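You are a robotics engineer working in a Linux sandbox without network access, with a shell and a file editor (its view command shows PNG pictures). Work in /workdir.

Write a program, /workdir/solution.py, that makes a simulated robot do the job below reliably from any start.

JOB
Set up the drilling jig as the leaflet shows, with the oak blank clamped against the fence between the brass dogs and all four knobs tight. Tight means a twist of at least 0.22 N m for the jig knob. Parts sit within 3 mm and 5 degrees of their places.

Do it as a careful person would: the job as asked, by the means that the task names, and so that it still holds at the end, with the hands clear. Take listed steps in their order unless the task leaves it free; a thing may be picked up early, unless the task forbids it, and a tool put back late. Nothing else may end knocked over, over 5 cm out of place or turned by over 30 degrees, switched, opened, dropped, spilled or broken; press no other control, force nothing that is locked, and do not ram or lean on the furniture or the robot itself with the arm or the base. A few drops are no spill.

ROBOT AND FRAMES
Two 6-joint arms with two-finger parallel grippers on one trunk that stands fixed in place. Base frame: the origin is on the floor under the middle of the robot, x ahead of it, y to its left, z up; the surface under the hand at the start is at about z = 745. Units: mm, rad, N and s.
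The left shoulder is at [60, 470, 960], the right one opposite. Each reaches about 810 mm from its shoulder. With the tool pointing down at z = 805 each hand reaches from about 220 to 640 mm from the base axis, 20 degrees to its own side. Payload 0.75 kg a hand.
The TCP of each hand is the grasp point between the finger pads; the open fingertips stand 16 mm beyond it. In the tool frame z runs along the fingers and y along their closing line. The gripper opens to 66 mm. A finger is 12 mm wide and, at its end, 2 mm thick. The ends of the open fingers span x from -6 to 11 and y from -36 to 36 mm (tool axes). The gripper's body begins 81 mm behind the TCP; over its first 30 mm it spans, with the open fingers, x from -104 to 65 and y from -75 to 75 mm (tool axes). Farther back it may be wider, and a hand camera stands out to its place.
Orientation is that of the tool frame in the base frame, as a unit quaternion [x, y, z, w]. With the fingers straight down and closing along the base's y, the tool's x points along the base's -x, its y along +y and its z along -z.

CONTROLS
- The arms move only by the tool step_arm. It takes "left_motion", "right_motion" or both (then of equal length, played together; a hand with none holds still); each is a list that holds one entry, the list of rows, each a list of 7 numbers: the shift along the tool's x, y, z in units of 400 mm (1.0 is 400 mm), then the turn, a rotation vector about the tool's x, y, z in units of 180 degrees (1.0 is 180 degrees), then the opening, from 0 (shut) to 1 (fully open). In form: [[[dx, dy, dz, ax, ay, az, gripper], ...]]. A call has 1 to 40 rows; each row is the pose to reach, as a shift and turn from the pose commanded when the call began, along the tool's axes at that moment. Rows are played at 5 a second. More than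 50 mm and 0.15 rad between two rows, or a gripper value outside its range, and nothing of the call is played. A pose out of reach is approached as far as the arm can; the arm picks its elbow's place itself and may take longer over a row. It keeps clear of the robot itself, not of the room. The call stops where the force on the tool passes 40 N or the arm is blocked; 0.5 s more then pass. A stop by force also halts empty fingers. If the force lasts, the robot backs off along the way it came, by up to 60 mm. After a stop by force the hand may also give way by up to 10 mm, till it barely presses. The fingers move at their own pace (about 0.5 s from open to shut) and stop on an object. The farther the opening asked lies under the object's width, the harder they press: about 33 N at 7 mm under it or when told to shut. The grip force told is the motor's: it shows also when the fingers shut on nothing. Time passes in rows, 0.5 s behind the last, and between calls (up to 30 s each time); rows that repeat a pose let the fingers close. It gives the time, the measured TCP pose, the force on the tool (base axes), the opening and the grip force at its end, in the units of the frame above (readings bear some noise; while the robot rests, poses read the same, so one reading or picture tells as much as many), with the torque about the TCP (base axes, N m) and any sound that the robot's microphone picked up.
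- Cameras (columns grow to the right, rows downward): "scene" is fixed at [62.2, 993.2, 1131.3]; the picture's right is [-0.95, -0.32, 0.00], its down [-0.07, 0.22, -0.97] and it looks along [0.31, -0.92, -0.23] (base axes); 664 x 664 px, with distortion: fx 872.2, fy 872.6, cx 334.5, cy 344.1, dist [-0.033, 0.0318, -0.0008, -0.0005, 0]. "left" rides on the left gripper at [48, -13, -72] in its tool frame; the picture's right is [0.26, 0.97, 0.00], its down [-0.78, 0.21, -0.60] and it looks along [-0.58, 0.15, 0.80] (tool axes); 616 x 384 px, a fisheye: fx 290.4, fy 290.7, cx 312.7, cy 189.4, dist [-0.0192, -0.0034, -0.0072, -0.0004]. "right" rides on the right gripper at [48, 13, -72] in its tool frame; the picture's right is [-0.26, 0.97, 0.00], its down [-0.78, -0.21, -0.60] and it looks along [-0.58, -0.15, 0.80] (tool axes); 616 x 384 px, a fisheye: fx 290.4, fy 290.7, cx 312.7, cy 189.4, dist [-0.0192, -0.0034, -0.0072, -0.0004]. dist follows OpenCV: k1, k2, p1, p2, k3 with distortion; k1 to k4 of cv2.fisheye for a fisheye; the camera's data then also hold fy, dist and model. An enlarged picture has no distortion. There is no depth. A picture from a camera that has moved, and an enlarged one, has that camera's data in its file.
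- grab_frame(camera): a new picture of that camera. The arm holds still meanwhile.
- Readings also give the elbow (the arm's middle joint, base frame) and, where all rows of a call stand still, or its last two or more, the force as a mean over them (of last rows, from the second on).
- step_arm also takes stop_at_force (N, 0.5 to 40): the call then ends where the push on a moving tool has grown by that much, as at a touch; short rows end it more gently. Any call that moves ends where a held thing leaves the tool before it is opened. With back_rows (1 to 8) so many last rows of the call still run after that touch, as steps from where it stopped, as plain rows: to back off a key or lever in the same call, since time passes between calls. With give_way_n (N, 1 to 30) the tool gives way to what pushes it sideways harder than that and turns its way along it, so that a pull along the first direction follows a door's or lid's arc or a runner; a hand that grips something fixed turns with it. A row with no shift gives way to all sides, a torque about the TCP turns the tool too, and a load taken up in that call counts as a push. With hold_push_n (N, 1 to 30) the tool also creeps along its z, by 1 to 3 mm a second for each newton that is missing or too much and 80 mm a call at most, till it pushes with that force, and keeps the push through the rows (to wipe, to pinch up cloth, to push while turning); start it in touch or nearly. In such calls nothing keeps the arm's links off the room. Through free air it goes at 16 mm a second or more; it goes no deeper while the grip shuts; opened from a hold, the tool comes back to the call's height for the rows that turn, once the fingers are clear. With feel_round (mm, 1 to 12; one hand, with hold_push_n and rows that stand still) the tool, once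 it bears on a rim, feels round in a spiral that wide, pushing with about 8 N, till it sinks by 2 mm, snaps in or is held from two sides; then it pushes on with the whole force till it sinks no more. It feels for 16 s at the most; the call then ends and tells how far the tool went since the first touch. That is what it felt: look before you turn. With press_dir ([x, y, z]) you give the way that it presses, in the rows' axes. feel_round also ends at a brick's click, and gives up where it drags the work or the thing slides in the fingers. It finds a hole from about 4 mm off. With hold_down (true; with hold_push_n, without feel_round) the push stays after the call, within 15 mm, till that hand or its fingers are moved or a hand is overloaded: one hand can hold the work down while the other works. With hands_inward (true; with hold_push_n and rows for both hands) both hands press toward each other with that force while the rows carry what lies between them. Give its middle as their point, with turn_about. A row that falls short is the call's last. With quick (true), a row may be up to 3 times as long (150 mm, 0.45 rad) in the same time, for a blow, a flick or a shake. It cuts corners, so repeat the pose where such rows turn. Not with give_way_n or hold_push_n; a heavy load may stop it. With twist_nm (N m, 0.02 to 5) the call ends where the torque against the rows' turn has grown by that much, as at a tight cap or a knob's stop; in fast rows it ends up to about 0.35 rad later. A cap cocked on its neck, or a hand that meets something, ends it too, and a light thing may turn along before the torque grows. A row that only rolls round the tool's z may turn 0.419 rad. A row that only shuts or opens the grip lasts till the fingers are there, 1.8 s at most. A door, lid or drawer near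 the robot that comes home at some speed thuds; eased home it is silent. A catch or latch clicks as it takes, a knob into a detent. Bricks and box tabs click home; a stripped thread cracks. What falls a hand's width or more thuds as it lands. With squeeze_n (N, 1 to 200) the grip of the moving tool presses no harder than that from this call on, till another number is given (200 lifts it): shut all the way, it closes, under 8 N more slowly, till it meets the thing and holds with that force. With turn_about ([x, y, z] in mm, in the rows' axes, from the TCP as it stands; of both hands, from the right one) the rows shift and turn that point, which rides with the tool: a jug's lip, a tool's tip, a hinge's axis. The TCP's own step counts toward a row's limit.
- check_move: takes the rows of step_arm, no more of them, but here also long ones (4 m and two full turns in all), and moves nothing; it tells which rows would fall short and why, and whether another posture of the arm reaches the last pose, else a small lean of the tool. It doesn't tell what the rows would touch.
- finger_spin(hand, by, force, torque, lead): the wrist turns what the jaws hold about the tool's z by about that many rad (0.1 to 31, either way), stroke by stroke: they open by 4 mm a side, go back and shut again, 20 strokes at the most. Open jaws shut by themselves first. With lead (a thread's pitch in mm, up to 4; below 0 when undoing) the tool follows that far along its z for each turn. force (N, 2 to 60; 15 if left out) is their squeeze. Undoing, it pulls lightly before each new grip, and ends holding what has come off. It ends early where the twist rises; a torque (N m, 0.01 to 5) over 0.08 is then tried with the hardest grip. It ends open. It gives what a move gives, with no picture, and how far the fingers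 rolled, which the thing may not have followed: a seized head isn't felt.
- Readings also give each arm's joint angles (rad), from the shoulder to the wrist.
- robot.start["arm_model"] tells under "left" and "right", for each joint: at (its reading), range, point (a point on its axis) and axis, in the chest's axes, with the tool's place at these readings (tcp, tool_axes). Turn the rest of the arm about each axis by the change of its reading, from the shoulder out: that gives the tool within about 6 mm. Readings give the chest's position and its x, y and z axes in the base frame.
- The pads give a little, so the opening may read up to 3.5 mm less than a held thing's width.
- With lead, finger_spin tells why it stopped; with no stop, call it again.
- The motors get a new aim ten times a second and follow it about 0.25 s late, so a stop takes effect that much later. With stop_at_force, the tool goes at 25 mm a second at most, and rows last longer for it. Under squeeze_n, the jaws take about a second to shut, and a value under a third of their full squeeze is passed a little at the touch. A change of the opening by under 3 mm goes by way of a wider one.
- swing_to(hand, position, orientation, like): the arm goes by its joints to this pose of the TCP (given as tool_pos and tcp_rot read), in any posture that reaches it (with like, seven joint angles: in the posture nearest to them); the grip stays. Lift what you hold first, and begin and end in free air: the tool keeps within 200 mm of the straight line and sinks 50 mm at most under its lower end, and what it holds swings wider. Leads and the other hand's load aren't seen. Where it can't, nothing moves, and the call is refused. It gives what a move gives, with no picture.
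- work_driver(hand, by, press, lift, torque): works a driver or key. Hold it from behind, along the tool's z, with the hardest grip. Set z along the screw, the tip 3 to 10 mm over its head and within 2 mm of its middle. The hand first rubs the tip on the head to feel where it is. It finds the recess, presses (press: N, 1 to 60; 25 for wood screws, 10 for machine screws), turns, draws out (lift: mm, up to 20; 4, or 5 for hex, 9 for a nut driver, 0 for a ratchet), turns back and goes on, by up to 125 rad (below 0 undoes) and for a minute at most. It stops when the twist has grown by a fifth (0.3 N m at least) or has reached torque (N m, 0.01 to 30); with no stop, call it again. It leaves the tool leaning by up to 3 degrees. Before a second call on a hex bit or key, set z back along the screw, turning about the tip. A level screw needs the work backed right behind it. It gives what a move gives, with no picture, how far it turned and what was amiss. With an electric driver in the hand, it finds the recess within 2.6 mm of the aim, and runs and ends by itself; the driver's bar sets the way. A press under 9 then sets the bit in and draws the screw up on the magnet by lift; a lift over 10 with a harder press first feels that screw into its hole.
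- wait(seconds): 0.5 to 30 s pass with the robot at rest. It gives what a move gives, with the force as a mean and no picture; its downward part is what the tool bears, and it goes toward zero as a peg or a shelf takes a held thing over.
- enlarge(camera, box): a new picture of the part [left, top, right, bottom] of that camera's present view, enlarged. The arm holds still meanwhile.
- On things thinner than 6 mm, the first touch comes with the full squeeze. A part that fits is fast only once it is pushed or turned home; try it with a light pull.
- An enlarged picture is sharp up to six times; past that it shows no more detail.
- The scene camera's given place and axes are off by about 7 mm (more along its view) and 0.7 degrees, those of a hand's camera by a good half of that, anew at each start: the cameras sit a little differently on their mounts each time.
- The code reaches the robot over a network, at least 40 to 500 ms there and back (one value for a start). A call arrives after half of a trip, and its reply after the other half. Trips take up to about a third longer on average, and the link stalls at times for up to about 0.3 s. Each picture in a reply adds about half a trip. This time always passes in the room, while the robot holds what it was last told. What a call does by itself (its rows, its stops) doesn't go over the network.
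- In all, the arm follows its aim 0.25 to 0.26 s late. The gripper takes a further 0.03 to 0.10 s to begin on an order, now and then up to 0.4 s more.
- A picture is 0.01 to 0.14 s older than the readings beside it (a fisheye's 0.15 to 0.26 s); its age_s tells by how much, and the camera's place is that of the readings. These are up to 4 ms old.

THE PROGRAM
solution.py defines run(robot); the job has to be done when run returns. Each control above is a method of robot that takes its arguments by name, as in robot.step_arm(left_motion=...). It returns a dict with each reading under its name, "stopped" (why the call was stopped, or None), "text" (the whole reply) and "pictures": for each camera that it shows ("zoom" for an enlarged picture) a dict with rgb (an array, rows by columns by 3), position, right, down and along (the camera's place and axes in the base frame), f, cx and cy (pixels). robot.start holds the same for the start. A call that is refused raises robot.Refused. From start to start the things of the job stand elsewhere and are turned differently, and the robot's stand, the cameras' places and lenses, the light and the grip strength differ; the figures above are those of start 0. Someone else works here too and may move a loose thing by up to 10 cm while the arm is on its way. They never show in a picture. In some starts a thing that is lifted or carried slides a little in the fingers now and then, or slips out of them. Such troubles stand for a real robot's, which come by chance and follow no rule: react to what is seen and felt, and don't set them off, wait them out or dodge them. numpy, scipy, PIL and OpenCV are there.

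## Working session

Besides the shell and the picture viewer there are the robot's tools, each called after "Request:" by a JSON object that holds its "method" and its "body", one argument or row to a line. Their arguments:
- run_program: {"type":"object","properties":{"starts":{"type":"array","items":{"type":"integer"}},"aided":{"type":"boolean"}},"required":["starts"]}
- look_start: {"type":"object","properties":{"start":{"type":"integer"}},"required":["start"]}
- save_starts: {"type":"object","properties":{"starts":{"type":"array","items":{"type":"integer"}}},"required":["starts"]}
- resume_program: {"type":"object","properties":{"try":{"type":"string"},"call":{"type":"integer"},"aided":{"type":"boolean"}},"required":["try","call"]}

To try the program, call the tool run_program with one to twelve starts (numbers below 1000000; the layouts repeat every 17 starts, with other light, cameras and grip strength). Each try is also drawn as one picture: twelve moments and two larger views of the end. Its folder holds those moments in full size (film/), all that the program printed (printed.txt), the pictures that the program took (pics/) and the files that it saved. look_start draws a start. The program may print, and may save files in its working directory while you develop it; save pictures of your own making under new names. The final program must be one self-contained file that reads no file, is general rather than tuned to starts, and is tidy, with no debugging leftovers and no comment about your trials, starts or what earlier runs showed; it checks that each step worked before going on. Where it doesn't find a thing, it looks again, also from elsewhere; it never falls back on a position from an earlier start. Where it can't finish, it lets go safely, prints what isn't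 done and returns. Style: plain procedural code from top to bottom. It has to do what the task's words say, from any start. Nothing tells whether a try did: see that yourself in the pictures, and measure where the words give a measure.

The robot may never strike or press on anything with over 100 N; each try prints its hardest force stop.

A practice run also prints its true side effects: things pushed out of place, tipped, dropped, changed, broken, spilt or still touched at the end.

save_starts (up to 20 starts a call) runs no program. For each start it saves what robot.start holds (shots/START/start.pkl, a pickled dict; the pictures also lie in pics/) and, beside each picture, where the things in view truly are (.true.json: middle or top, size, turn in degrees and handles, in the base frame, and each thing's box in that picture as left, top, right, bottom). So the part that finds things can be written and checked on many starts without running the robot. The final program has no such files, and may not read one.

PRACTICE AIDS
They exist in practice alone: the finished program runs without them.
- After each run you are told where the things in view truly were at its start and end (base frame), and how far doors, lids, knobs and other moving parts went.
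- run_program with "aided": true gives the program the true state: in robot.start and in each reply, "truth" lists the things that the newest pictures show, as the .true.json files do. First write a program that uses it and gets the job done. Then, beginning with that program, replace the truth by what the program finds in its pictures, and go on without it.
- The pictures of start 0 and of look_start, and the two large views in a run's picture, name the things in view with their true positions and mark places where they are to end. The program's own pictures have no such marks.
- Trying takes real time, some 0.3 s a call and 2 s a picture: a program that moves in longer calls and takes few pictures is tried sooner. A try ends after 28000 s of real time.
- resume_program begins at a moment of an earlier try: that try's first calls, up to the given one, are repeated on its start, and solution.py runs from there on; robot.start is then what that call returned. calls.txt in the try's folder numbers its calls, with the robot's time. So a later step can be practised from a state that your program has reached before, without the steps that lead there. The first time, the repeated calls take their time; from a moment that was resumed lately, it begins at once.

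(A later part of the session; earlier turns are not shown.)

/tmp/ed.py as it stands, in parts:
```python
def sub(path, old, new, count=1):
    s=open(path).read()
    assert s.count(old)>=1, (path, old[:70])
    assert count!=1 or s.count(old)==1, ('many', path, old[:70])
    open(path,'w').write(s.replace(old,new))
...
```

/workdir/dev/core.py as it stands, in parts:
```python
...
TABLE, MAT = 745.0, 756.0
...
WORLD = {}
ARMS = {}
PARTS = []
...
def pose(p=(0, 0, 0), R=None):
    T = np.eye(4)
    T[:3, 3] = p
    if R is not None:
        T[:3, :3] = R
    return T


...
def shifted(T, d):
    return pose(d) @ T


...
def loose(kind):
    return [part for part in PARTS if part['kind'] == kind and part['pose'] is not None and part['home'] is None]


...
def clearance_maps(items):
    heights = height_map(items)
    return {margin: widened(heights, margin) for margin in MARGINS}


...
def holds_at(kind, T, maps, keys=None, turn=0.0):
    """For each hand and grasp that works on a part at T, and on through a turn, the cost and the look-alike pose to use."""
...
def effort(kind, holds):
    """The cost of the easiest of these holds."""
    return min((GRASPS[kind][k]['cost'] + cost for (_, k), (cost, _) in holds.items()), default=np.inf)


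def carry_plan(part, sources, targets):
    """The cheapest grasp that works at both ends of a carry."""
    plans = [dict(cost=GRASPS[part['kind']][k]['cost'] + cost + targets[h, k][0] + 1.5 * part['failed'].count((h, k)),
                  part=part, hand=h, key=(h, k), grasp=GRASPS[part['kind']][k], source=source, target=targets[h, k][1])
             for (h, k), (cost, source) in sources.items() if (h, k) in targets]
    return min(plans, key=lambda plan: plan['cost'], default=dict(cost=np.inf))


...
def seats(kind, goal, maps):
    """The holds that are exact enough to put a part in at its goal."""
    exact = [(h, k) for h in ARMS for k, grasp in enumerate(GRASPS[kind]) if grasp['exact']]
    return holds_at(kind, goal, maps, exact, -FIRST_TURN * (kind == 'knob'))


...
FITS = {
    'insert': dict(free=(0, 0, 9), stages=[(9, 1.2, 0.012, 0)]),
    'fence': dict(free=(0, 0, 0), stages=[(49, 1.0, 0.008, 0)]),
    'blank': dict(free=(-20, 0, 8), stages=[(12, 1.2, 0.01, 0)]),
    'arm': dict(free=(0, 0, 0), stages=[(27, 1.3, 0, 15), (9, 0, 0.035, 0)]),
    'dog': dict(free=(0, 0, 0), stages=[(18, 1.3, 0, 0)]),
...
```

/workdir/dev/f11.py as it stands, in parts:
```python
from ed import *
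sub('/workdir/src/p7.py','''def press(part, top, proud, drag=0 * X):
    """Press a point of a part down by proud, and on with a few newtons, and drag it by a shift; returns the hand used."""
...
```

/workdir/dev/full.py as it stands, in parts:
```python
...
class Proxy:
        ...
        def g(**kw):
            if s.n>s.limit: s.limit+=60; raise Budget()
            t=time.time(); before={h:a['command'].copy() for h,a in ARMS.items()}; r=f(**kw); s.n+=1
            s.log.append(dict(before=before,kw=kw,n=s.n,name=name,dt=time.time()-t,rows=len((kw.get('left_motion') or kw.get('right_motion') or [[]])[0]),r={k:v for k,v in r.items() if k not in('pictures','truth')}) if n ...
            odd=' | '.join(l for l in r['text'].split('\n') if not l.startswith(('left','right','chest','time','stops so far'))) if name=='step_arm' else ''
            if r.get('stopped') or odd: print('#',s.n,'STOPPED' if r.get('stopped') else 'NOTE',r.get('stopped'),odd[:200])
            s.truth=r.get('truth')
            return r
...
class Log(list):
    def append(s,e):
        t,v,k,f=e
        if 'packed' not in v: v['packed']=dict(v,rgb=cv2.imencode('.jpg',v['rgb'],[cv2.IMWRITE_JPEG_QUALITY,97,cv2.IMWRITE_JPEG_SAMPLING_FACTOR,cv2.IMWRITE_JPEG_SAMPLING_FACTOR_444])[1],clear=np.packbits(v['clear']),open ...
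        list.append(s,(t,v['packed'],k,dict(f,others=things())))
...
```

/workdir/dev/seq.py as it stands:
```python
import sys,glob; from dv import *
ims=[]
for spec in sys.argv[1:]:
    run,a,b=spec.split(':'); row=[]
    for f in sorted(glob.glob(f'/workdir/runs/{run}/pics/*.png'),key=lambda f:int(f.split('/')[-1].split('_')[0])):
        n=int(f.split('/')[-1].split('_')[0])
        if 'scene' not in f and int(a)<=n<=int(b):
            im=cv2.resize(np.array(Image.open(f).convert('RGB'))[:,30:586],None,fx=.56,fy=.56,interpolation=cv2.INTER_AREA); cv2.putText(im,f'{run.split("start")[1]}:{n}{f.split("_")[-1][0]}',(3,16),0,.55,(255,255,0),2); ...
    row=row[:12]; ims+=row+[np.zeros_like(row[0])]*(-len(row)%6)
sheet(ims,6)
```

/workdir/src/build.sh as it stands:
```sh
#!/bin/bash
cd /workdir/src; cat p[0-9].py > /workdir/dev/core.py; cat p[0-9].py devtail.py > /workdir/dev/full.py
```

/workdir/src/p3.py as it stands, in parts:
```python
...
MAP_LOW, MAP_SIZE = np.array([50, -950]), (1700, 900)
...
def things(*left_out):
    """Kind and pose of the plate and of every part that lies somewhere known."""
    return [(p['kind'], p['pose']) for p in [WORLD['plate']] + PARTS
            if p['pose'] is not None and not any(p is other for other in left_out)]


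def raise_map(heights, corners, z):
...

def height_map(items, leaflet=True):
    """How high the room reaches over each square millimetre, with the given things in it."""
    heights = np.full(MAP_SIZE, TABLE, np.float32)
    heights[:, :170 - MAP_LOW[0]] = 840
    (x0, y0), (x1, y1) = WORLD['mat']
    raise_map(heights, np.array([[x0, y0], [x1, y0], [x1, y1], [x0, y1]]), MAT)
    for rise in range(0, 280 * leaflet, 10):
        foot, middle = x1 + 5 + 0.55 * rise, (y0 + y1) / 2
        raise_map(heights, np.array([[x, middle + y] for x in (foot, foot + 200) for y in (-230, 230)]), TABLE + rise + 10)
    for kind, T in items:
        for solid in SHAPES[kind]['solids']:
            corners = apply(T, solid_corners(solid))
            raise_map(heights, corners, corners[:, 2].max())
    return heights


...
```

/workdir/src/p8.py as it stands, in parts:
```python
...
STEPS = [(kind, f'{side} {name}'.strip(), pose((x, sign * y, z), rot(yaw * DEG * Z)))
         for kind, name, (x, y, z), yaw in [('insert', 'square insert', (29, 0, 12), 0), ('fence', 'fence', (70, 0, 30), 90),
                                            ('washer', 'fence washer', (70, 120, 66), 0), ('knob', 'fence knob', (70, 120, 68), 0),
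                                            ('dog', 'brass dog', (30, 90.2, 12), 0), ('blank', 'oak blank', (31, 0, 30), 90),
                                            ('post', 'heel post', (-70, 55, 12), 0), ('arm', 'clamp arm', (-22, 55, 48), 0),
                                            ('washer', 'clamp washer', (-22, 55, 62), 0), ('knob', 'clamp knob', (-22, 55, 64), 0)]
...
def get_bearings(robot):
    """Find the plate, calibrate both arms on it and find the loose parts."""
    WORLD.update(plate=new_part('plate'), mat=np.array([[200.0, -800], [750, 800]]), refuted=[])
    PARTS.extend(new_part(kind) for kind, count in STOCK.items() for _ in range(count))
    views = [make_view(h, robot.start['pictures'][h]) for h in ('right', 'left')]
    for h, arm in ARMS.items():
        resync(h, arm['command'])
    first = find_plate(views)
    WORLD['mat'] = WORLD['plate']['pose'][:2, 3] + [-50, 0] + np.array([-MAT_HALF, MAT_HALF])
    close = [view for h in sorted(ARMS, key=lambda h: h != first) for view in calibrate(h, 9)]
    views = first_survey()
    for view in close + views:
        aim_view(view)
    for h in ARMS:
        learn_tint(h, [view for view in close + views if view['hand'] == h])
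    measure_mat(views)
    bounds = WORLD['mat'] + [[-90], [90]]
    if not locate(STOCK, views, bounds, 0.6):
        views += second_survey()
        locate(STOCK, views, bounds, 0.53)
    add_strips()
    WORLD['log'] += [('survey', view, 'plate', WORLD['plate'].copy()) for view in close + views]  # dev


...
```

View /workdir/v/a.png

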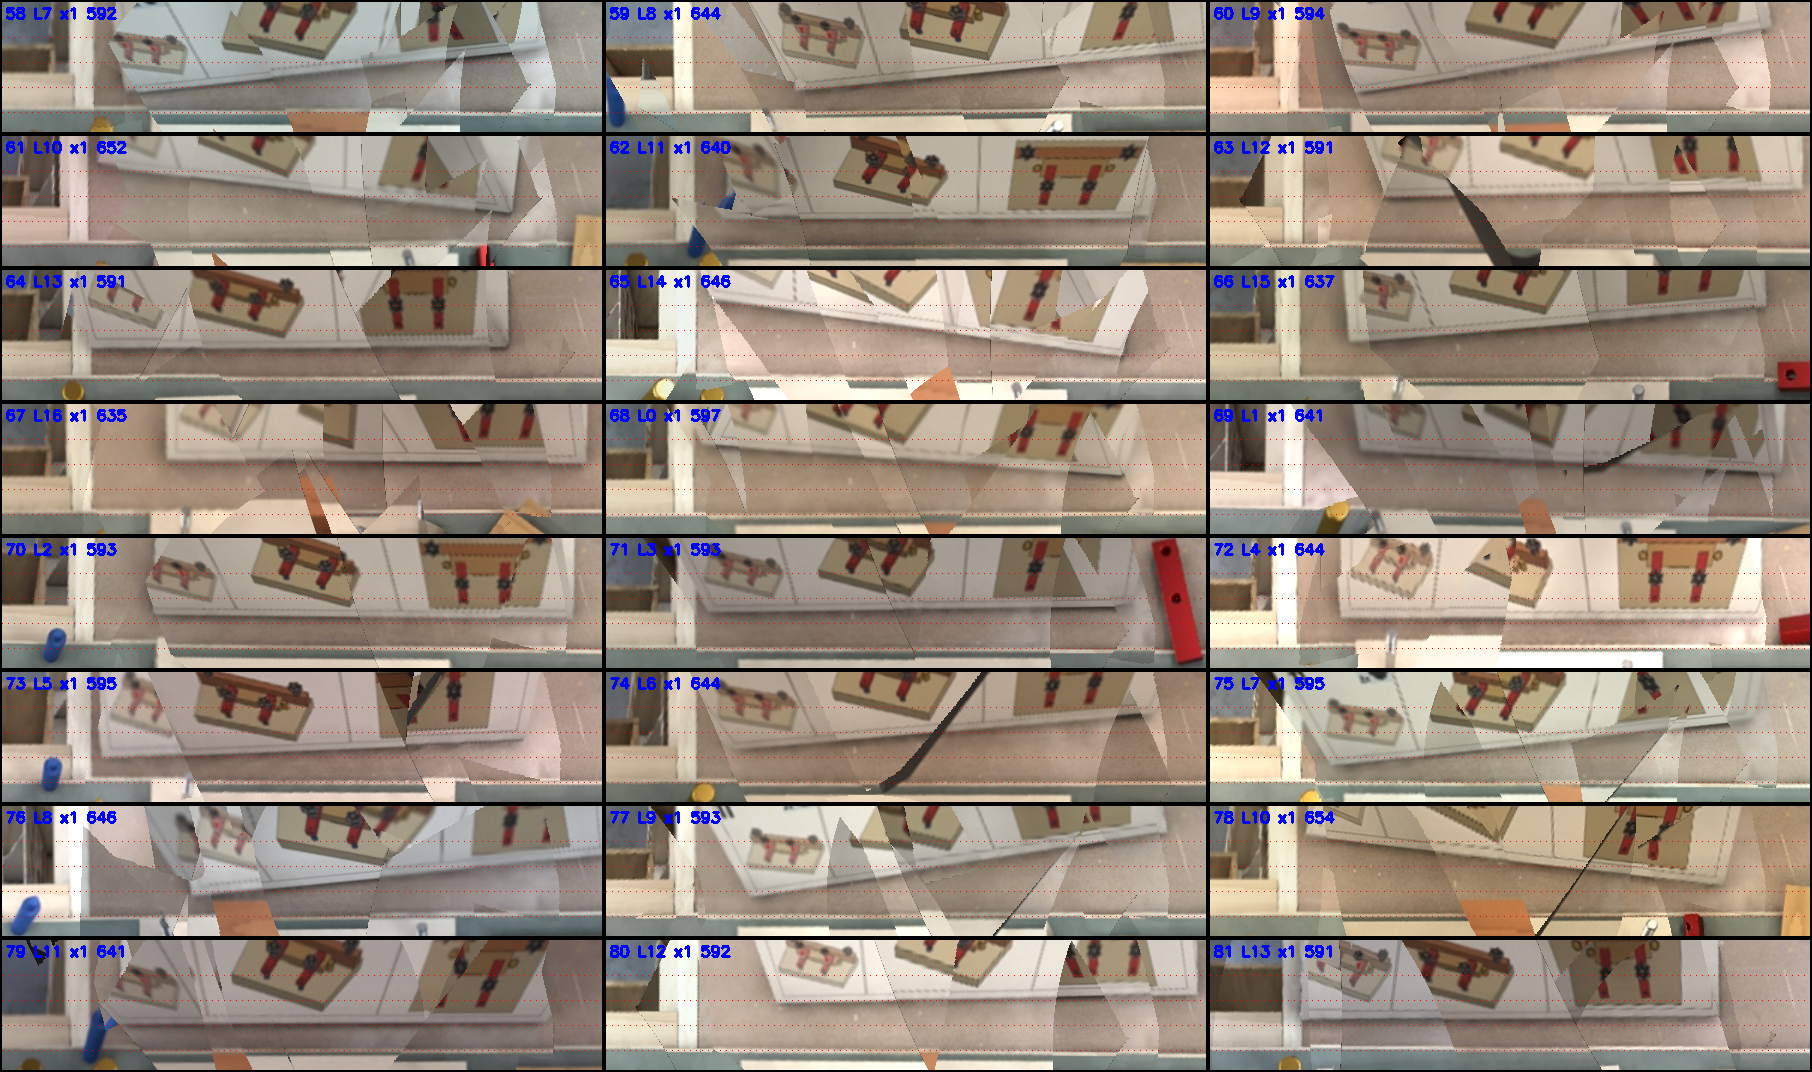

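```bash
cd /workdir/src; sed -n 1,125p p7.py; cat ../dev/ed.py; nproc
```

```text
# ---------------------------------------------------------------- pushing with the fingertips

PRESS_POINTS = {'insert': [(0, 0, 18), (12, 12, 18), (-12, -12, 18), (-12, 12, 18), (12, -12, 18)], 'fence': [(-95, 0, 36), (95, 0, 36)],
                'arm': [(-24, 0, 14)], 'dog': [(0, 0, 40)], 'post': [(0, 0, 45)]}


def fingertip_plan(maps, places):
    """The cost, the hand, and its pose about its shut fingertips, that reaches all these places most easily."""
    options = [(max(strain(h, shifted(G, place)) for place in places) + (abs(tilt) / 18) ** 1.5, h, G)
               for h, yaw, tilt in product(ARMS, range(0, 360, 15), TILTS) for G in [grasp_at(0, yaw * DEG, tilt * DEG, 0, 0)]]
    best = (np.inf, None, None)
    for cost, h, G in sorted(options, key=lambda option: option[0]):
        if cost < best[0]:
            best = min(best, (cost + max(crowding(maps, shifted(G, place), 0) for place in places), h, G), key=lambda option: option[0])
    return best


def press(part, top, proud):
    """Press a point of a part down by proud, and on with a few newtons; returns the hand used."""
    _, h, G = fingertip_plan(clearance_maps(things(part)), [top + 3 * Z])
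    if h is None:
        raise GaveUp('no hand can press it home')
    T, tip = shifted(G, top), inv(G)[:3, 3]
    if travel(h, shifted(T, 25 * Z), 0):
        poise(h, T, tip, 6, 5.0)
        line_up(h, T, tip, 1.0, 0.1)
        dab(h, T, tip, 0.017 + min(proud, 10) / 500)
        print('  pressed', h, 'proud %.1f' % proud, gap(T, true_pose(h))[:3], WORLD['robot'].log[-1]['r'][h + '_ft_force'])  # dev
        withdraw(h)
    return h


def rear_of(part, way, level):
    """The point at this level behind a part's middle from which it is pushed along the way."""
    middle = middle_of(part['kind'], part['pose'])
    return np.r_[middle[:2], level] + way * ((apply(part['pose'], part_points(part['kind'])) - middle) @ way).min()


def shove(part, rear, way, distance):
    """Push a point of a part along the way with the shut fingertips; returns the hand used."""
    _, h, G = fingertip_plan(clearance_maps(things(part)), [rear + 3 * Z + s * way for s in (-12, distance)])
    if h is None:
        raise GaveUp('no hand can push it')
    tips = apply(G, fingers(0))
    bulge = (tips[tips[:, 2] < apply(part['pose'], part_points(part['kind']))[:, 2].max() - rear[2]] @ way).max()
    start = shifted(G, rear - (7 + bulge) * way)
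    if travel(h, shifted(start, 35 * Z), 0):
        poise(h, start, inv(G)[:3, 3], 5, 6.0)
        dab(h, start, inv(G)[:3, 3], 0.0)
        move_to(h, shifted(G, rear + (distance - bulge) * way - 1.5 * Z), 3.0, free=False)
        print('  pushed', h, 'tilt %.0f' % np.degrees(np.arccos(-G[2, 2])), 'by %.1f' % distance, apply(true_pose(h) @ inv(G), bulge * way) - rear, WORLD['robot'].log[-1]['r'][h + '_ft_force'])  # dev
        move_to(h, shifted(true_pose(h), 3 * Z - 9 * way), 5.0, free=False)
        move_to(h, shifted(true_pose(h), 60 * Z), 13.0)
        set_fingers(h, FULL_OPENING)
    return h


def nudge(part):
    """Push a part that is hard to grasp to where there is more room; says whether that was possible.
    A bar that lies along something is drawn off it by a slanting push on its end."""
    kind, maps, options = part['kind'], clearance_maps(things(part)), [(np.inf, 0 * X, 0 * X, 0)]
    points = apply(part['pose'], part_points(kind))
    overlap = min(0, headroom(height_map(things(part)), points))
    long_axis = part['pose'][:3, 2 if kind in ('dog', 'post') and abs(part['pose'][2, 2]) < 0.5 else 0]
    pushes = [(turn, 0) for turn in range(0, 360, 30)]
    if np.ptp(points[:, :2], axis=0).max() > 50:
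        pushes = pushes[::3] + list(product((0, 180), (-30, 30)))
    for (turn, slant), distance in product(pushes, (20, 35)):
        side, way = (rot((np.arctan2(long_axis[1], long_axis[0]) + angle * DEG) * Z) @ X for angle in (turn, turn + slant))
        rear = rear_of(part, side, 0.0)
        ground = -headroom(maps[6], np.array([rear - 12 * way, rear - 5 * way]))
        rear[2] = min(max(ground + 2, points[:, 2].min() + 5), points[:, 2].max() - 3)
        if rear[2] > ground - 2 and all(headroom(maps[1], points + s * way) > overlap - 3.5 for s in range(5, distance + 6, 5)):
            cost = effort(kind, holds_at(kind, shifted(part['pose'], distance * way), maps))
            cost = min(cost, 16 + 3 * (headroom(maps[10], points + distance * way) < -3.5))
            cost += distance / 30 + abs(slant) / 15 + 2 * sum(way @ earlier > 0.9 for earlier in part['pushes'])
            options.append((cost + fingertip_plan(maps, [rear + 3 * Z + s * way for s in (-12, distance)])[0], rear, way, distance))
    cost, rear, way, distance = min(options, key=lambda option: option[0])
    part['pushes'].append(way)
    print('nudge', kind, cost, rear, way, distance)  # dev
    if cost == np.inf:
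        return False
    shove(part, rear, way, distance)
    lose(part, shifted(part['pose'], distance * way))
    return True


# ---------------------------------------------------------------- knobs

PITCH, LOBE = 1.25, np.pi / 3
KNOB_OPENING, KNOB_SQUEEZE, KNOB_TWIST = 58.0, 14.0, 0.42
FREE_RUN = 33.5


def arc(h, K, G, start, end):
    """Joint targets that turn the hand, at G on a knob, round the knob's axis in K."""
    count = int(abs(end - start) / (0.39 if G[2, 2] < -0.99999999 else 0.135)) + 1
    return joints_along(h, [K @ spin(start + (end - start) * (k + 1) / count) @ G for k in range(count)])


def start_thread(h, seat_of):
    """Set the knob on its stud and turn it a little; it has caught the thread when it cannot be lifted."""
    part = ARMS[h]['held']
    for attempt in range(3):
        if attempt:
            shoulder(h, -0.015, 3.0)
            poise(h, seat_of(True) @ inv(part['grip']), part['grip'][:3, 3], 10, 15.0)
        if not find_way_in(h, seat_of, *FITS['knob']['stages'][0]):
            return False
        seat, K, G = seat_of(False), shifted(held_pose(h), -5 * Z), inv(part['grip'])
        for k in range(3):
            drive(h, arc(h, K, G, -FIRST_TURN * k / 3, -FIRST_TURN * (k + 1) / 3), 40.0, free=False)
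        if height_over(h, seat) < -7:
            seat = seat_of(True)
        low = height_over(h, seat)
        print('  turned', gap(seat, held_pose(h)) * [1, 1, 1, 57, 57, 57], WORLD['robot'].log[-1]['r'][h + '_ft_force'])  # dev
        shoulder(h, -0.014)
        print('  pulled', gap(seat, held_pose(h)) * [1, 1, 1, 57, 57, 57], WORLD['robot'].log[-1]['r'][h + '_ft_force'])  # dev
        if holding(h) and low > -7.5 and height_over(h, seat) < min(low + 3, 0):
            return True
    return False


def sub(path, old, new, count=1):
    s=open(path).read()
    assert s.count(old)>=1, (path, old[:70])
    assert count!=1 or s.count(old)==1, ('many', path, old[:70])
    open(path,'w').write(s.replace(old,new))
def between(path, start, end, new):
    s=open(path).read(); a=s.index(start); b=s.index(end,a+1) if end else len(s)
    open(path,'w').write(s[:a]+new+s[b:])
2
```

```bash
cd /workdir; grep -h "DROPPED washer" -A14 runs/03[0-2]*/out.txt | grep -E "DROPPED washer|LOOKED washer" | cut -c1-190 | head -120
```

```text
DROPPED washer [461.4  -7.7 830. ] in plate [ -9.5 162.8  74. ]
LOOKED washer True last [460.9  -6.3 867.4] calls 6 17s truth [([415.0, 17.0, 757.0], 0)]
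DROPPED washer [521.2  86.5 854.3] in plate [ 71.9 125.   98.3]
LOOKED washer True last [519.6  81.4 826.5] calls 4 15s truth [([470.0, 79.0, 787.0], 0)]
DROPPED washer [ 528.2 -161.1  851. ] in plate [  68.5 -122.5   95. ]
LOOKED washer True last [ 529.6 -158.6  826.5] calls 4 7s truth [([499.0, -213.0, 757.0], 180)]
DROPPED washer [580.  -92.9 848.2] in plate [ 53.  130.2  92.2]
LOOKED washer True last [578.5 -91.5 884.1] calls 4 10s truth [([530.0, -57.0, 757.0], 180)]
DROPPED washer [ 565.  -366.6  853. ] in plate [  38.7 -144.1   97. ]
LOOKED washer True last [ 566.3 -365.6  893.2] calls 4 9s truth [([530.0, -57.0, 757.0], 180), ([510.0, -395.0, 757.0], 0)]
LOOKED washer True last [ 515.7 -398.1  754.5] calls 4 14s truth [([530.0, -57.0, 757.0], 180), ([458.0, -430.0, 757.0], 0)]
DROPPED washer [ 568.9 -192.7  848.1] in plate [  52.7 -122.4   92.1]
LOOKED washer True last [ 568.4 -192.8  874.7] calls 4 7s truth [([531.0, -201.0, 787.0], 0)]
LOOKED washer True last [ 528.3 -201.   785.9] calls 4 8s truth [([531.0, -198.0, 787.0], 0)]
DROPPED washer [ 473.  -188.7  841.3] in plate [ -43.6 -118.4   85.3]
LOOKED washer True last [ 472.8 -188.5  877.6] calls 4 6s truth [([445.0, -237.0, 757.0], 0)]
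LOOKED washer True last [ 441.6 -237.4  754.5] calls 4 7s truth [([433.0, -239.0, 757.0], 180)]
DROPPED washer [ 455.2 -114.5  850.3] in plate [-19.   53.5  94.3]
LOOKED washer True last [ 452.2 -113.1  822.5] calls 4 9s truth [([434.0, -91.0, 787.0], 0)]
DROPPED washer [ 427.6 -295.2  841.1] in plate [ -47.9 -127.    85.1]
LOOKED washer True last [ 428.1 -295.5  878.2] calls 4 7s truth [([390.0, -347.0, 757.0], 0)]
DROPPED washer [474.1 -37.2 810.5] in plate [-48.7 188.7  54.5]
LOOKED washer True last [473.2 -37.9 848.3] calls 6 15s truth [([426.0, 10.0, 757.0], 180)]
DROPPED washer [ 493.4 -221.5  850.5] in plate [-25.9   5.   94.5]
LOOKED washer True last [ 493.3 -222.1  884.3] calls 4 9s truth [([426.0, 10.0, 757.0], 180), ([481.0, -270.0, 819.0], 0)]
DROPPED washer [407.3  70.8 810.5] in plate [-67.4 194.3  54.5]
LOOKED washer True last [406.8  74.  850.9] calls 5 14s truth [([356.0, 111.0, 757.0], 180)]
LOOKED washer True last [362.1 108.8 759.9] calls 4 9s truth [([356.0, 111.0, 757.0], 180)]
DROPPED washer [ 437.3 -194.3  845.3] in plate [-34.2 -70.8  89.3]
LOOKED washer True last [ 437.8 -193.6  880.1] calls 4 10s truth [([408.0, -229.0, 787.0], 0)]
DROPPED washer [427.  -74.6 839. ] in plate [-45.4  94.6  83. ]
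LOOKED washer True last [426.1 -75.1 877.6] calls 4 9s truth [([386.0, -31.0, 787.0], 0)]
DROPPED washer [ 437.5 -242.4  845.9] in plate [-33.7 -72.9  89.9]
LOOKED washer True last [ 437.1 -243.6  883.5] calls 4 13s truth [([405.0, -286.0, 787.0], 0)]
DROPPED washer [ 546.6 -196.5  842.1] in plate [  22.5 -125.7   86.1]
LOOKED washer True last [ 546.1 -196.   871.3] calls 4 7s truth [([492.0, -213.0, 787.0], 0)]
DROPPED washer [483.3   8.4 843.7] in plate [-41.9  79.5  87.7]
LOOKED washer True last [481.    9.8 869.2] calls 5 14s truth [([449.0, 41.0, 787.0], 0)]
DROPPED washer [461.6  79.8 840.8] in plate [-12.6 151.4  84.8]
LOOKED washer True last [461.1  81.2 867.1] calls 4 10s truth [([407.0, 107.0, 757.0], 0)]
DROPPED washer [398.2  37.9 832.5] in plate [-77.  107.7  76.5]
LOOKED washer True last [396.7  38.6 864.5] calls 5 9s truth [([356.0, 80.0, 757.0], 0)]
DROPPED washer [ 593.8 -292.8  855.3] in plate [  70.6 -122.    99.3]
LOOKED washer True last [ 593.2 -290.8  826.5] calls 4 7s truth [([542.0, -307.0, 787.0], 180)]
DROPPED washer [ 438.  -316.9  831.4] in plate [ -85.1 -146.5   75.4]
LOOKED washer True last [ 439.2 -317.4  872.9] calls 4 8s truth [([396.0, -353.0, 757.0], 0)]
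DROPPED washer [ 431.5 -295.   825.7] in plate [ -42.3 -171.6   69.7]
LOOKED washer True last [ 432.2 -294.3  866. ] calls 4 8s truth [([379.0, -326.0, 763.0], 36)]
LOOKED washer True last [ 381.  -328.7  764. ] calls 4 8s truth [([379.0, -326.0, 763.0], 36)]
LOOKED washer False last [ 380.3 -329.   762.6] calls 63 265s truth [([379.0, -326.0, 763.0], 36)]
DROPPED washer [429.8 -28.8 838.1] in plate [-45.8  93.8  82.1]
LOOKED washer True last [427.9 -30.9 874.9] calls 6 18s truth [([379.0, -325.0, 763.0], 35), ([387.0, 19.0, 787.0], 0)]
DROPPED washer [424.  -74.4 839.5] in plate [-47.4  94.7  83.5]
LOOKED washer True last [423.  -75.2 878.8] calls 4 9s truth [([379.0, -24.0, 787.0], 0)]
DROPPED washer [ 449.1 -225.   850. ] in plate [-22.  -55.8  94. ]
LOOKED washer True last [ 449.1 -224.2  822.5] calls 4 13s truth [([426.0, -263.0, 787.0], 0)]
DROPPED washer [ 471.9 -223.4  829.6] in plate [ -51.9 -151.8   73.6]
LOOKED washer True last [ 471.6 -224.   863.8] calls 4 9s truth [([413.0, -244.0, 757.0], 0)]
LOOKED washer True last [ 416.7 -245.6  756.5] calls 4 6s truth [([491.0, -244.0, 757.0], 0)]
DROPPED washer [499.9 -14.9 847.8] in plate [-23.   57.4  91.8]
LOOKED washer True last [500.9 -17.3 822.5] calls 6 12s truth [([474.0, 13.0, 787.0], 0)]
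DROPPED washer [504.7  61.5 844.5] in plate [ 30.8 133.1  88.5]
LOOKED washer True last [503.   60.9 872. ] calls 4 8s truth [([447.0, 118.0, 757.0], 180)]
LOOKED washer True last [450.8 115.8 755.3] calls 4 10s truth [([448.0, 122.0, 757.0], 180)]
DROPPED washer [ 349.4 -241.8  820.8] in plate [-124.2 -169.9   64.8]
LOOKED washer True last [ 350.  -241.7  861.2] calls 4 9s truth [([307.0, -274.0, 764.0], 39)]
LOOKED washer True last [ 310.2 -274.4  763.7] calls 4 9s truth [([305.0, -274.0, 764.0], 41)]
LOOKED washer True last [ 309.3 -277.8  756. ] calls 4 9s truth [([305.0, -274.0, 764.0], 41)]
DROPPED washer [594.8 -54.6 854.1] in plate [ 72.7 115.6  98.1]
LOOKED washer True last [592.1 -50.2 826.5] calls 4 8s truth [([561.0, -33.0, 787.0], 0)]
DROPPED washer [ 500.2 -330.8  837.8] in plate [ -23.1 -160.2   81.8]
LOOKED washer True last [ 499.7 -330.2  876.9] calls 4 8s truth [([434.0, -353.0, 757.0], 0)]
DROPPED washer [ 417.4 -361.5  823.2] in plate [ -55.4 -189.    67.2]
LOOKED washer True last [ 418.7 -361.   864.1] calls 4 8s truth [([364.0, -379.0, 765.0], 0)]
DROPPED washer [ 430.4 -266.2  841.8] in plate [-42.4 -93.8  85.8]
LOOKED washer True last [ 429.8 -265.3  878.5] calls 4 10s truth [([397.0, -306.0, 787.0], 0)]
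DROPPED washer [506.1 -42.2 829.9] in plate [-14.2 172.5  73.9]
LOOKED washer True last [505.6 -42.7 866.3] calls 6 14s truth [([449.0, -25.0, 757.0], 0)]
DROPPED washer [ 499.8 -270.4  852.2] in plate [-23.9 -55.7  96.2]
LOOKED washer True last [ 501.7 -269.6  822.5] calls 4 11s truth [([484.0, -320.0, 787.0], 0)]
DROPPED washer [ 463.3 -319.7  839.7] in plate [ -10.5 -149.4   83.7]
LOOKED washer True last [ 462.8 -320.4  874. ] calls 4 7s truth [([540.0, -51.0, 787.0], 0), ([540.0, -50.0, 791.0], 0), ([539.0, -50.0, 789.0], 0), ([405.0, -340.0, 757.0], 0)]
DROPPED washer [604.2 -51.4 854.5] in plate [ 71.8 115.7  98.5]
LOOKED washer True last [602.4 -47.  826.5] calls 4 8s truth [([543.0, -23.0, 787.0], 0), ([408.0, -380.0, 765.0], 0), ([352.0, -380.0, 765.0], 0)]
DROPPED washer [ 448.3 -165.7  814.2] in plate [-69.  154.8  58.2]
LOOKED washer True last [ 447.2 -166.2  853.4] calls 4 10s truth [([419.0, -131.0, 757.0], 180)]
DROPPED washer [ 485.  -397.   842.8] in plate [-33.8 -77.   86.8]
LOOKED washer True last [ 484.4 -397.3  880.5] calls 4 10s truth [([459.0, -446.0, 787.0], 0)]
DROPPED washer [484.9 -14.2 838.4] in plate [ 13.7 156.7  82.4]
LOOKED washer True last [484.  -13.2 875.2] calls 6 13s truth [([437.0, 8.0, 757.0], 0)]
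DROPPED washer [ 483.4 -324.2  847.3] in plate [  13.8 -153.2   91.3]
LOOKED washer True last [ 483.1 -322.3  882.7] calls 4 8s truth [([430.0, -349.0, 757.0], 0)]
DROPPED washer [431.3  12.9 852.9] in plate [-20.1  55.   96.9]
LOOKED washer True last [429.4  12.9 822.5] calls 5 16s truth [([430.0, 48.0, 787.0], 180)]
DROPPED washer [ 406.2 -153.5  842. ] in plate [ -50.2 -110.3   86. ]
LOOKED washer True last [ 406.4 -153.3  876.8] calls 4 8s truth [([374.0, -231.0, 757.0], 180)]
```

```bash
cd /workdir; diff -rq src bak/f | head; cd dev; cat > ed5.py <<'E'
from ed import *
S='/workdir/src/'
sub(S+'p3.py','''    for rise in range(0, 280 * leaflet, 10):
        foot, middle = x1 + 5 + 0.55 * rise, (y0 + y1) / 2
        raise_map(heights, np.array([[x, middle + y] for x in (foot, foot + 200) for y in (-230, 230)]), TABLE + rise + 10)
''','''    if leaflet:
        ys = round((y0 + y1) / 2) + np.arange(-230, 231)
        behind = MAP_LOW[0] + np.arange(MAP_SIZE[1]) - leaflet_foot(ys)[:, None]
        heights[ys - MAP_LOW[1]] = np.maximum(heights[ys - MAP_LOW[1]], TABLE + np.minimum(behind // 5.5 * 10 + 10, 280))
''')
sub(S+'p3.py','''def height_map(items, leaflet=True):''','''def leaflet_foot(ys):
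    """How near the leaflet's stand may come at these ys: close behind the mat, but behind any part seen lying before it."""
    return np.max([np.full(len(ys), WORLD['mat'][1, 0] + 5)] + [x - 0.18 * np.abs(ys - y) for x, y in WORLD['bare']], 0)


def height_map(items, leaflet=True):''')
sub(S+'p8.py',"refuted=[])","refuted=[], bare=[])")
E
python ed5.py; ../src/build.sh; ls ../runs/032_start77/*.pkl | tr '\n' ' '
cat > t73.py <<'E'
from dv import *
import sys
def load(run,k):
    n,W,A,P=pickle.load(open(f'/workdir/runs/{run}/state{k}.pkl','rb'))
    WORLD.clear(); WORLD.update(W,bare=[]); ARMS.clear(); ARMS.update(A); PARTS[:]=P
    for p in PARTS+[WORLD['plate']]: p.setdefault('pushes',[])
if __name__=='__main__':
  for run in ('032_start77','032_start78'):
    load(run,3); (x0,y0),(x1,y1)=WORLD['mat']; mid=(y0+y1)/2; print(run,x1,mid)
    part=loose('washer')[0]; home=STEPS[3][2]; goal=WORLD['plate']['pose']@shifted(home,FITS['washer']['free'])
    for dx in (16,30,47):
        row=[]
        for dy in (-165,-140,-110,-60,0,60,110,140,165):
            part['pose']=pose([x1+dx,mid+dy,TABLE]); WORLD['bare']=[(x1+dx+12,mid+dy)]
            t=time.time(); maps=clearance_maps(things(part)); src=holds_at('washer',part['pose'],maps); p=carry_plan(part,src,seats('washer',goal,maps))
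            row.append('%4.1f/%4.1f'%(effort('washer',src),p['cost']))
        print(dx,' '.join(row))
E
time python t73.py
```

```text
../runs/032_start77/calls.pkl ../runs/032_start77/state0.pkl ../runs/032_start77/state1.pkl ../runs/032_start77/state10.pkl ../runs/032_start77/state11.pkl ../runs/032_start77/state12.pkl ../runs/032_start77/state13.pkl ../runs/032_start77/state2.pkl ../runs/032_start77/state3.pkl ../runs/032_start77/state4.pkl ../runs/032_start77/state5.pkl ../runs/032_start77/state6.pkl ../runs/032_start77/state7.pkl ../runs/032_start77/state8.pkl ../runs/032_start77/state9.pkl ../runs/032_start77/views.pkl 032_start77 593.4491941407686 -170.6625754833824
16  inf/ inf  inf/ inf  inf/ inf  inf/ inf  inf/ inf  inf/ inf  inf/ inf  inf/ inf  inf/ inf
30 11.7/12.4  inf/ inf  inf/ inf 11.4/12.1 11.5/12.2  inf/ inf  inf/ inf  inf/ inf  inf/ inf
47 11.8/12.4  inf/ inf  inf/ inf 11.4/12.1  inf/ inf  inf/ inf  inf/ inf  inf/ inf  inf/ inf
032_start78 653.6776219490483 -169.0543370804694
16 12.0/12.8  inf/ inf  inf/ inf  inf/ inf  inf/ inf  inf/ inf  inf/ inf  inf/ inf  inf/ inf
30  inf/ inf  inf/ inf  inf/ inf  inf/ inf  inf/ inf  inf/ inf  inf/ inf  inf/ inf  inf/ inf
47  inf/ inf  inf/ inf  inf/ inf  inf/ inf  inf/ inf  inf/ inf  inf/ inf  inf/ inf  inf/ inf
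real	0m8.925s
user	0m8.974s
sys	0m0.128s
```

```bash
cd /workdir; ls bak/f; cp bak/f/p3.py bak/f/p8.py src/; src/build.sh; grep -v '# dev$' dev/core.py | cmp - solution.py && cmp solution.py bak/final_042.py && echo "sources and solution.py are the validated final"
cd dev; cat > t74.py <<'E'
import glob,json,sys,numpy as np
for d in sorted(glob.glob('/workdir/runs/043_start*')):
    L=[]
    for f in glob.glob(d+'/pics/*.json'):
        if 'scene' in f or 'true' in f: continue
        j=json.load(open(f)); L.append((int(f.split('/')[-1].split('_')[0]),j['position'][2]))
    L.sort(); high=[n for n,z in L if z>975 and n>70]
    groups=[]
    for n in high:
        if groups and n-groups[-1][-1]<6: groups[-1].append(n)
        else: groups.append([n])
    print(d[-3:],'calls',len(open(d+'/calls.txt').readlines()),'pics',len(L),[f'{g[0]}-{g[-1]}' for g in groups if len(g)>1],open(d+'/printed.txt').read()[:30].strip())
E
python t74.py
```

```text
build.sh
devtail.py
exphead.py
final.sh
mk.sh
p1.py
p2.py
p3.py
p4.py
p5.py
p6.py
p7.py
p8.py
sources and solution.py are the validated final
106 calls 1214 pics 191 ['72-82'] The jig is set up.
107 calls 1118 pics 171 ['73-77'] The jig is set up.
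108 calls 1070 pics 179 ['71-78', '373-374', '426-432'] The jig is set up.
109 calls 1412 pics 236 ['73-80', '824-826', '835-837'] The jig is set up.
110 calls 984 pics 153 ['71-76', '150-152'] The jig is set up.
111 calls 1104 pics 253 ['72-79', '224-225', '346-417', '487-490', '1066-1168'] Stopped at the right clamp was
112 calls 1183 pics 202 ['71-76', '113-116'] The jig is set up.
113 calls 1022 pics 144 ['962-968'] The jig is set up.
114 calls 1019 pics 184 ['71-76'] The jig is set up.
115 calls 1201 pics 177 ['73-80'] The jig is set up.
116 calls 1082 pics 206 ['72-79', '430-436'] The jig is set up.
117 calls 1262 pics 181 ['73-77'] The jig is set up.
```

```bash
cd /workdir/dev; python seq.py 043_start108:360:378 043_start108:420:440 043_start109:812:850 043_start110:138:160 043_start112:104:120; cp ../v/a.png ../v/b.png; python seq.py 043_start113:950:980 043_start116:420:445 043_start111:190:235
```

```text
(no output)
```

View /workdir/v/b.png

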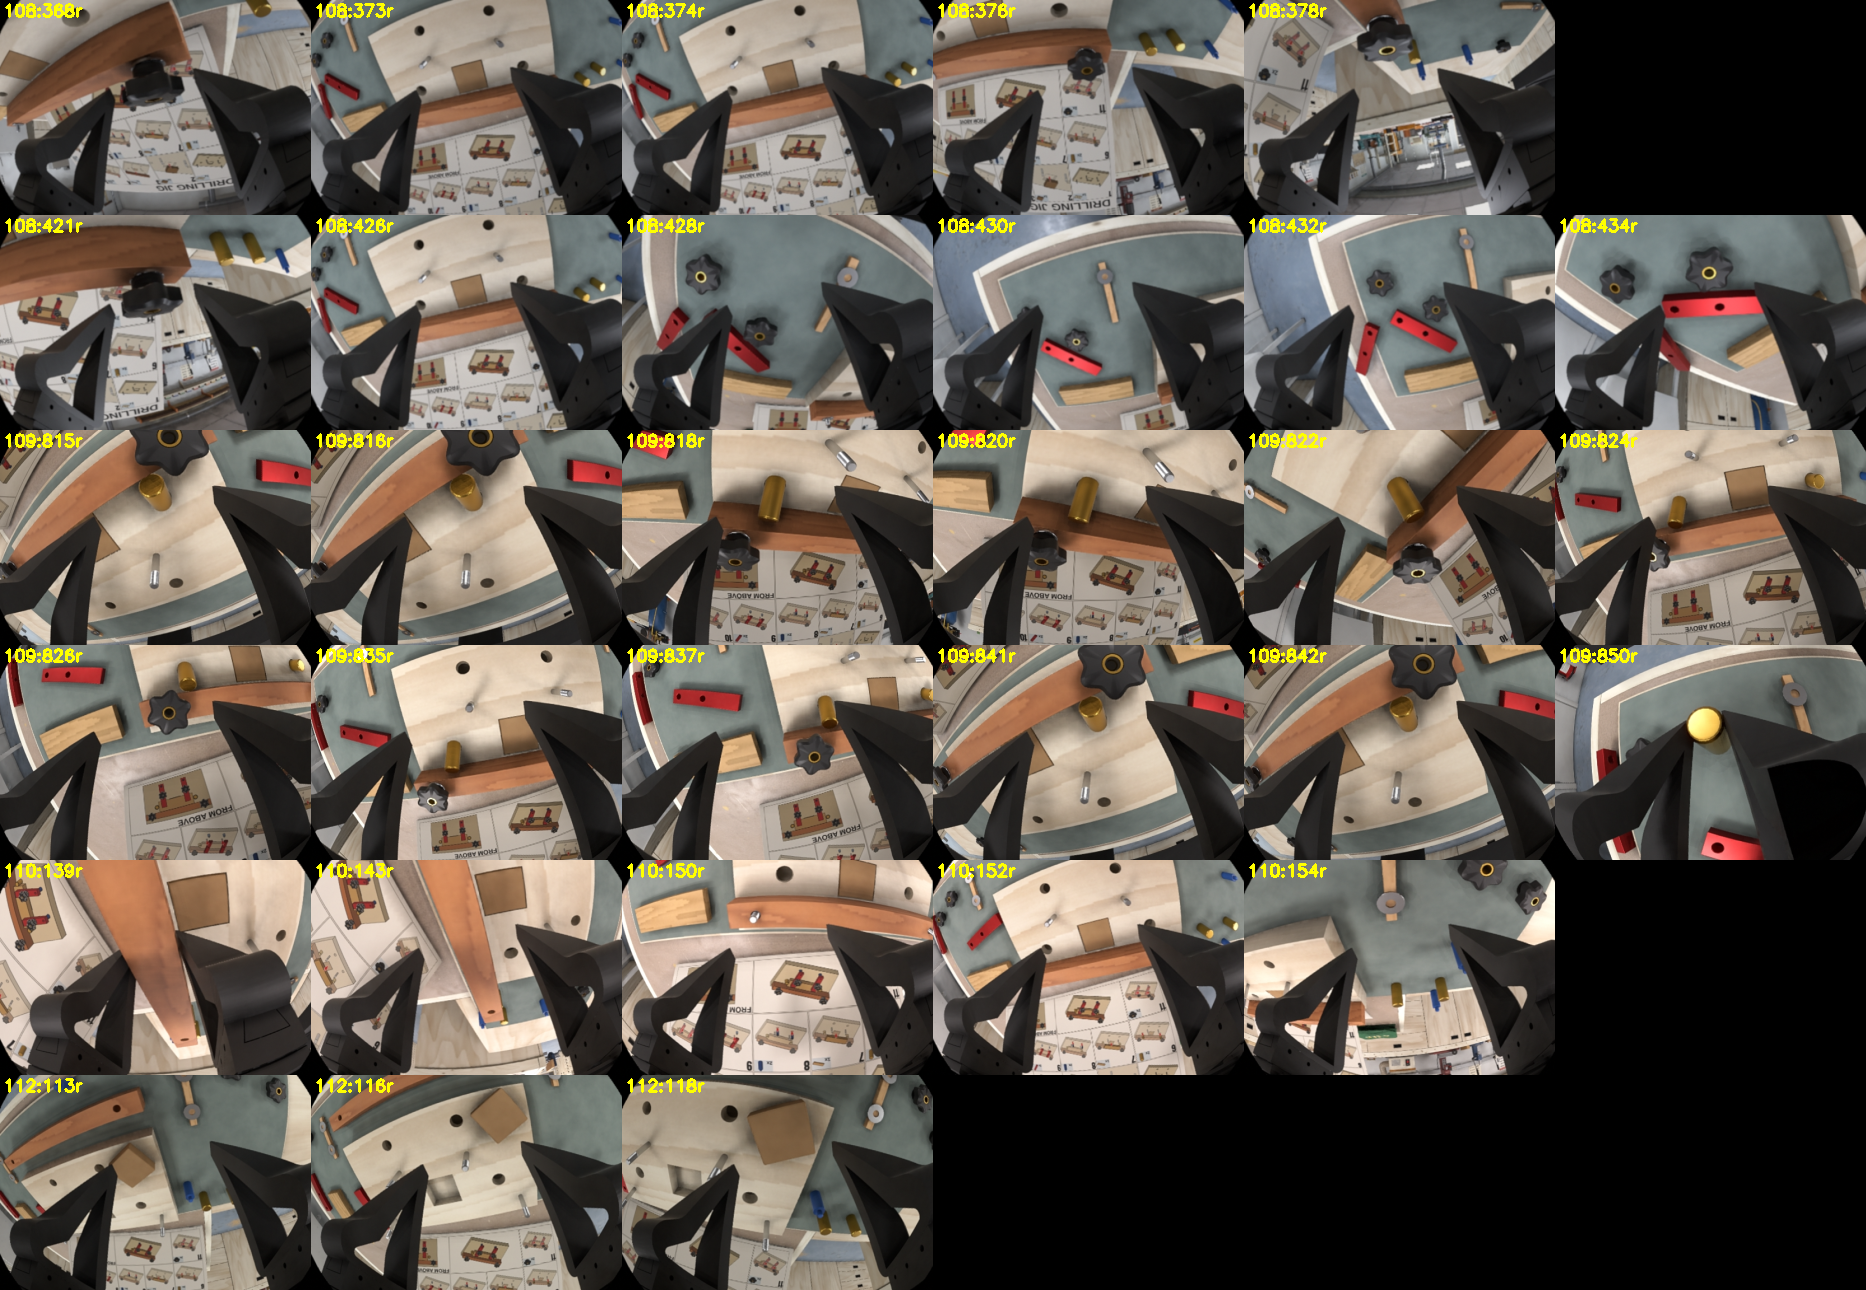

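View /workdir/v/a.png

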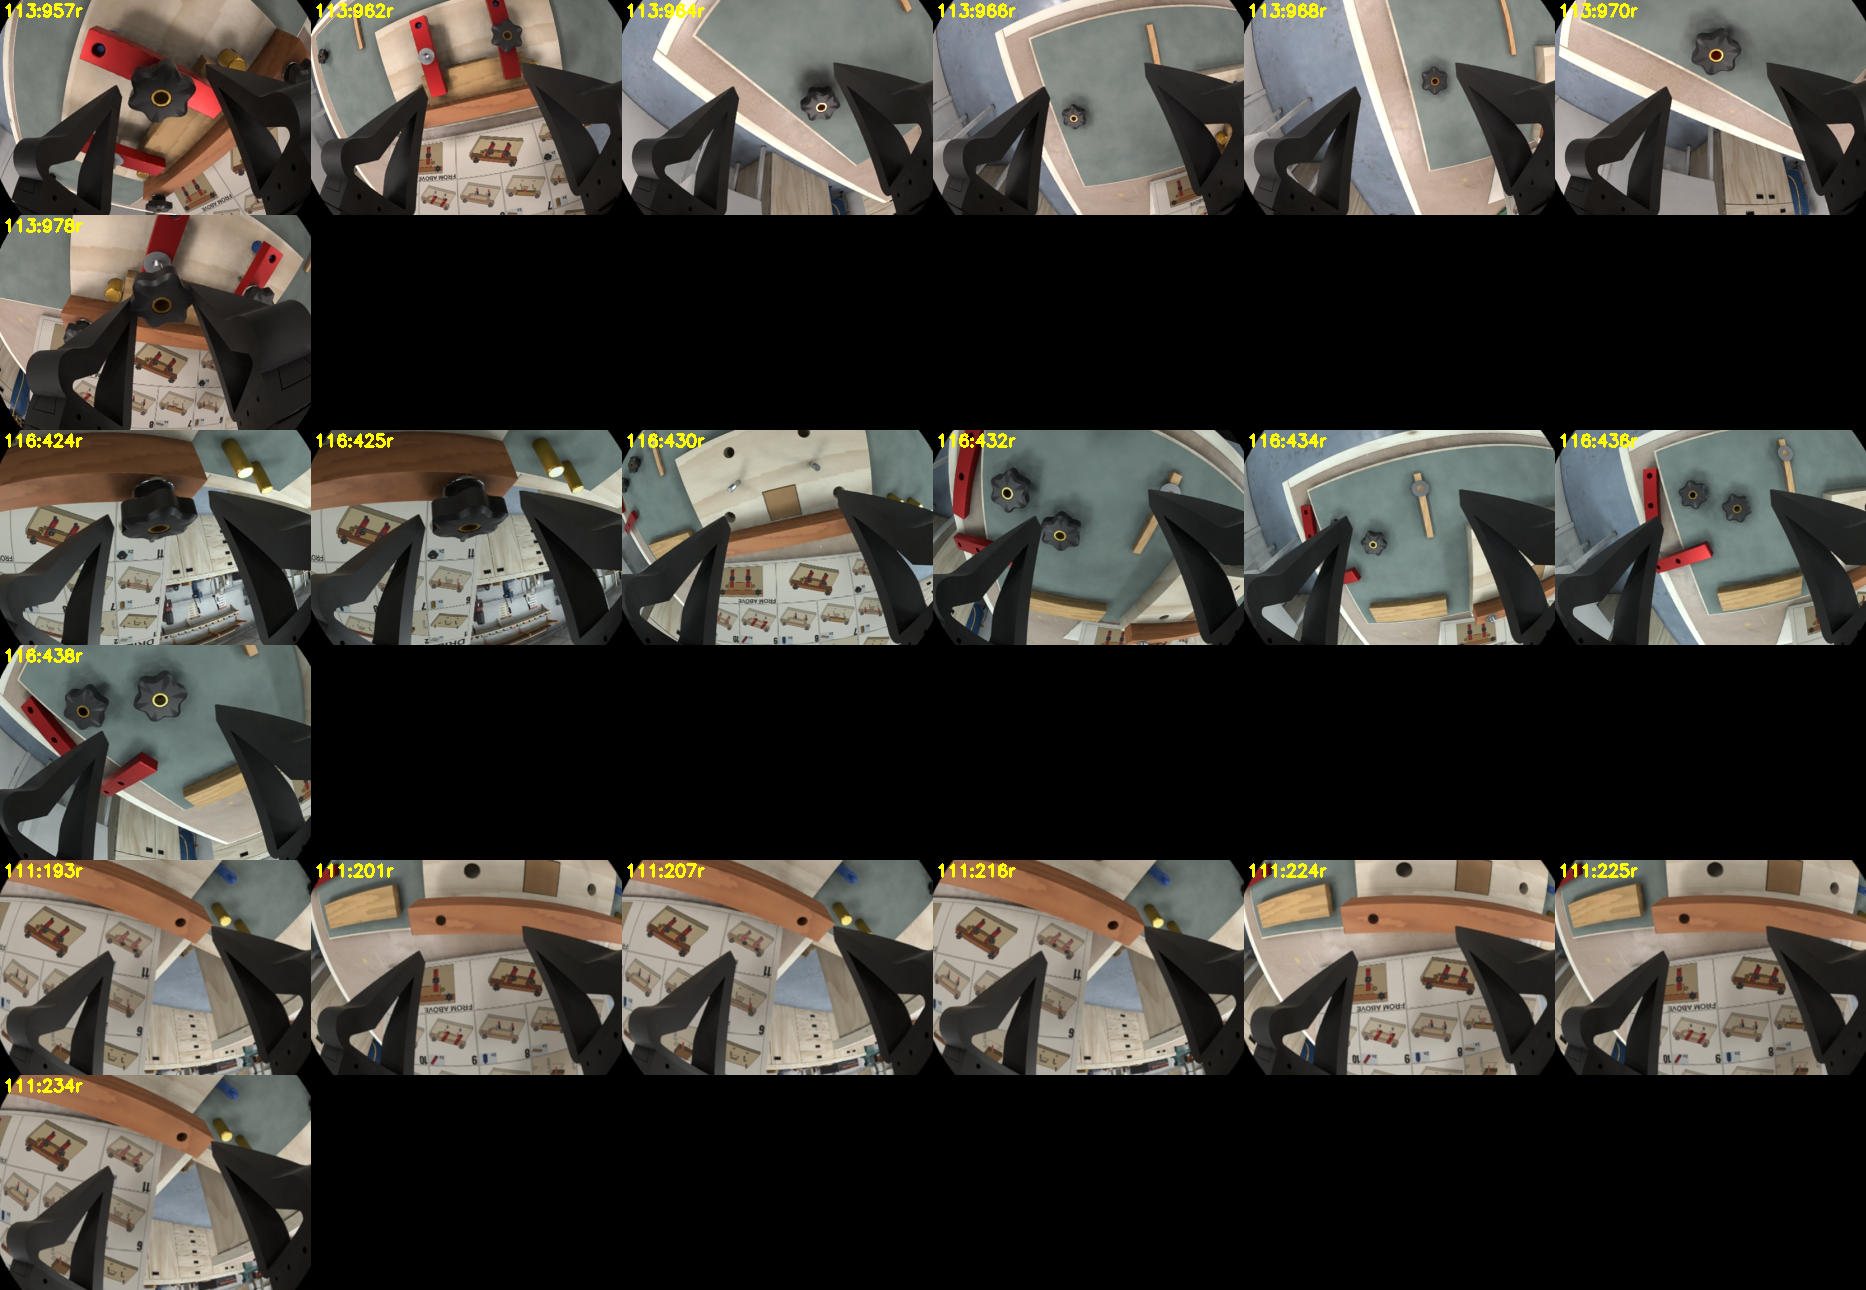

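```bash
cd /workdir; cmp solution.py runs/043_start117/solution.py && cmp solution.py runs/042_start94/solution.py && echo "same file as in the last 24 tries"; python -c "import ast;ast.parse(open('solution.py').read());print('parses')"; grep -nE "open\(|pickle|truth|# dev|print\(|^import|^from" solution.py
```

```text
same file as in the last 24 tries
parses
6:from itertools import product
8:import cv2
9:import numpy as np
10:from scipy.spatial.transform import Rotation
576:def footprint(half_x, half_y, yaw, cell, rim):
598:    scores = [cv2.filter2D(image, -1, footprint(half_x, half_y, yaw, cell, rim), borderType=cv2.BORDER_CONSTANT) for yaw in yaws]
2302:        print('The jig is set up.')
2304:        print(f'Stopped at the {steps[0][1]}: {reason}. Not done: {", ".join(step[1] for step in steps)}.')
```

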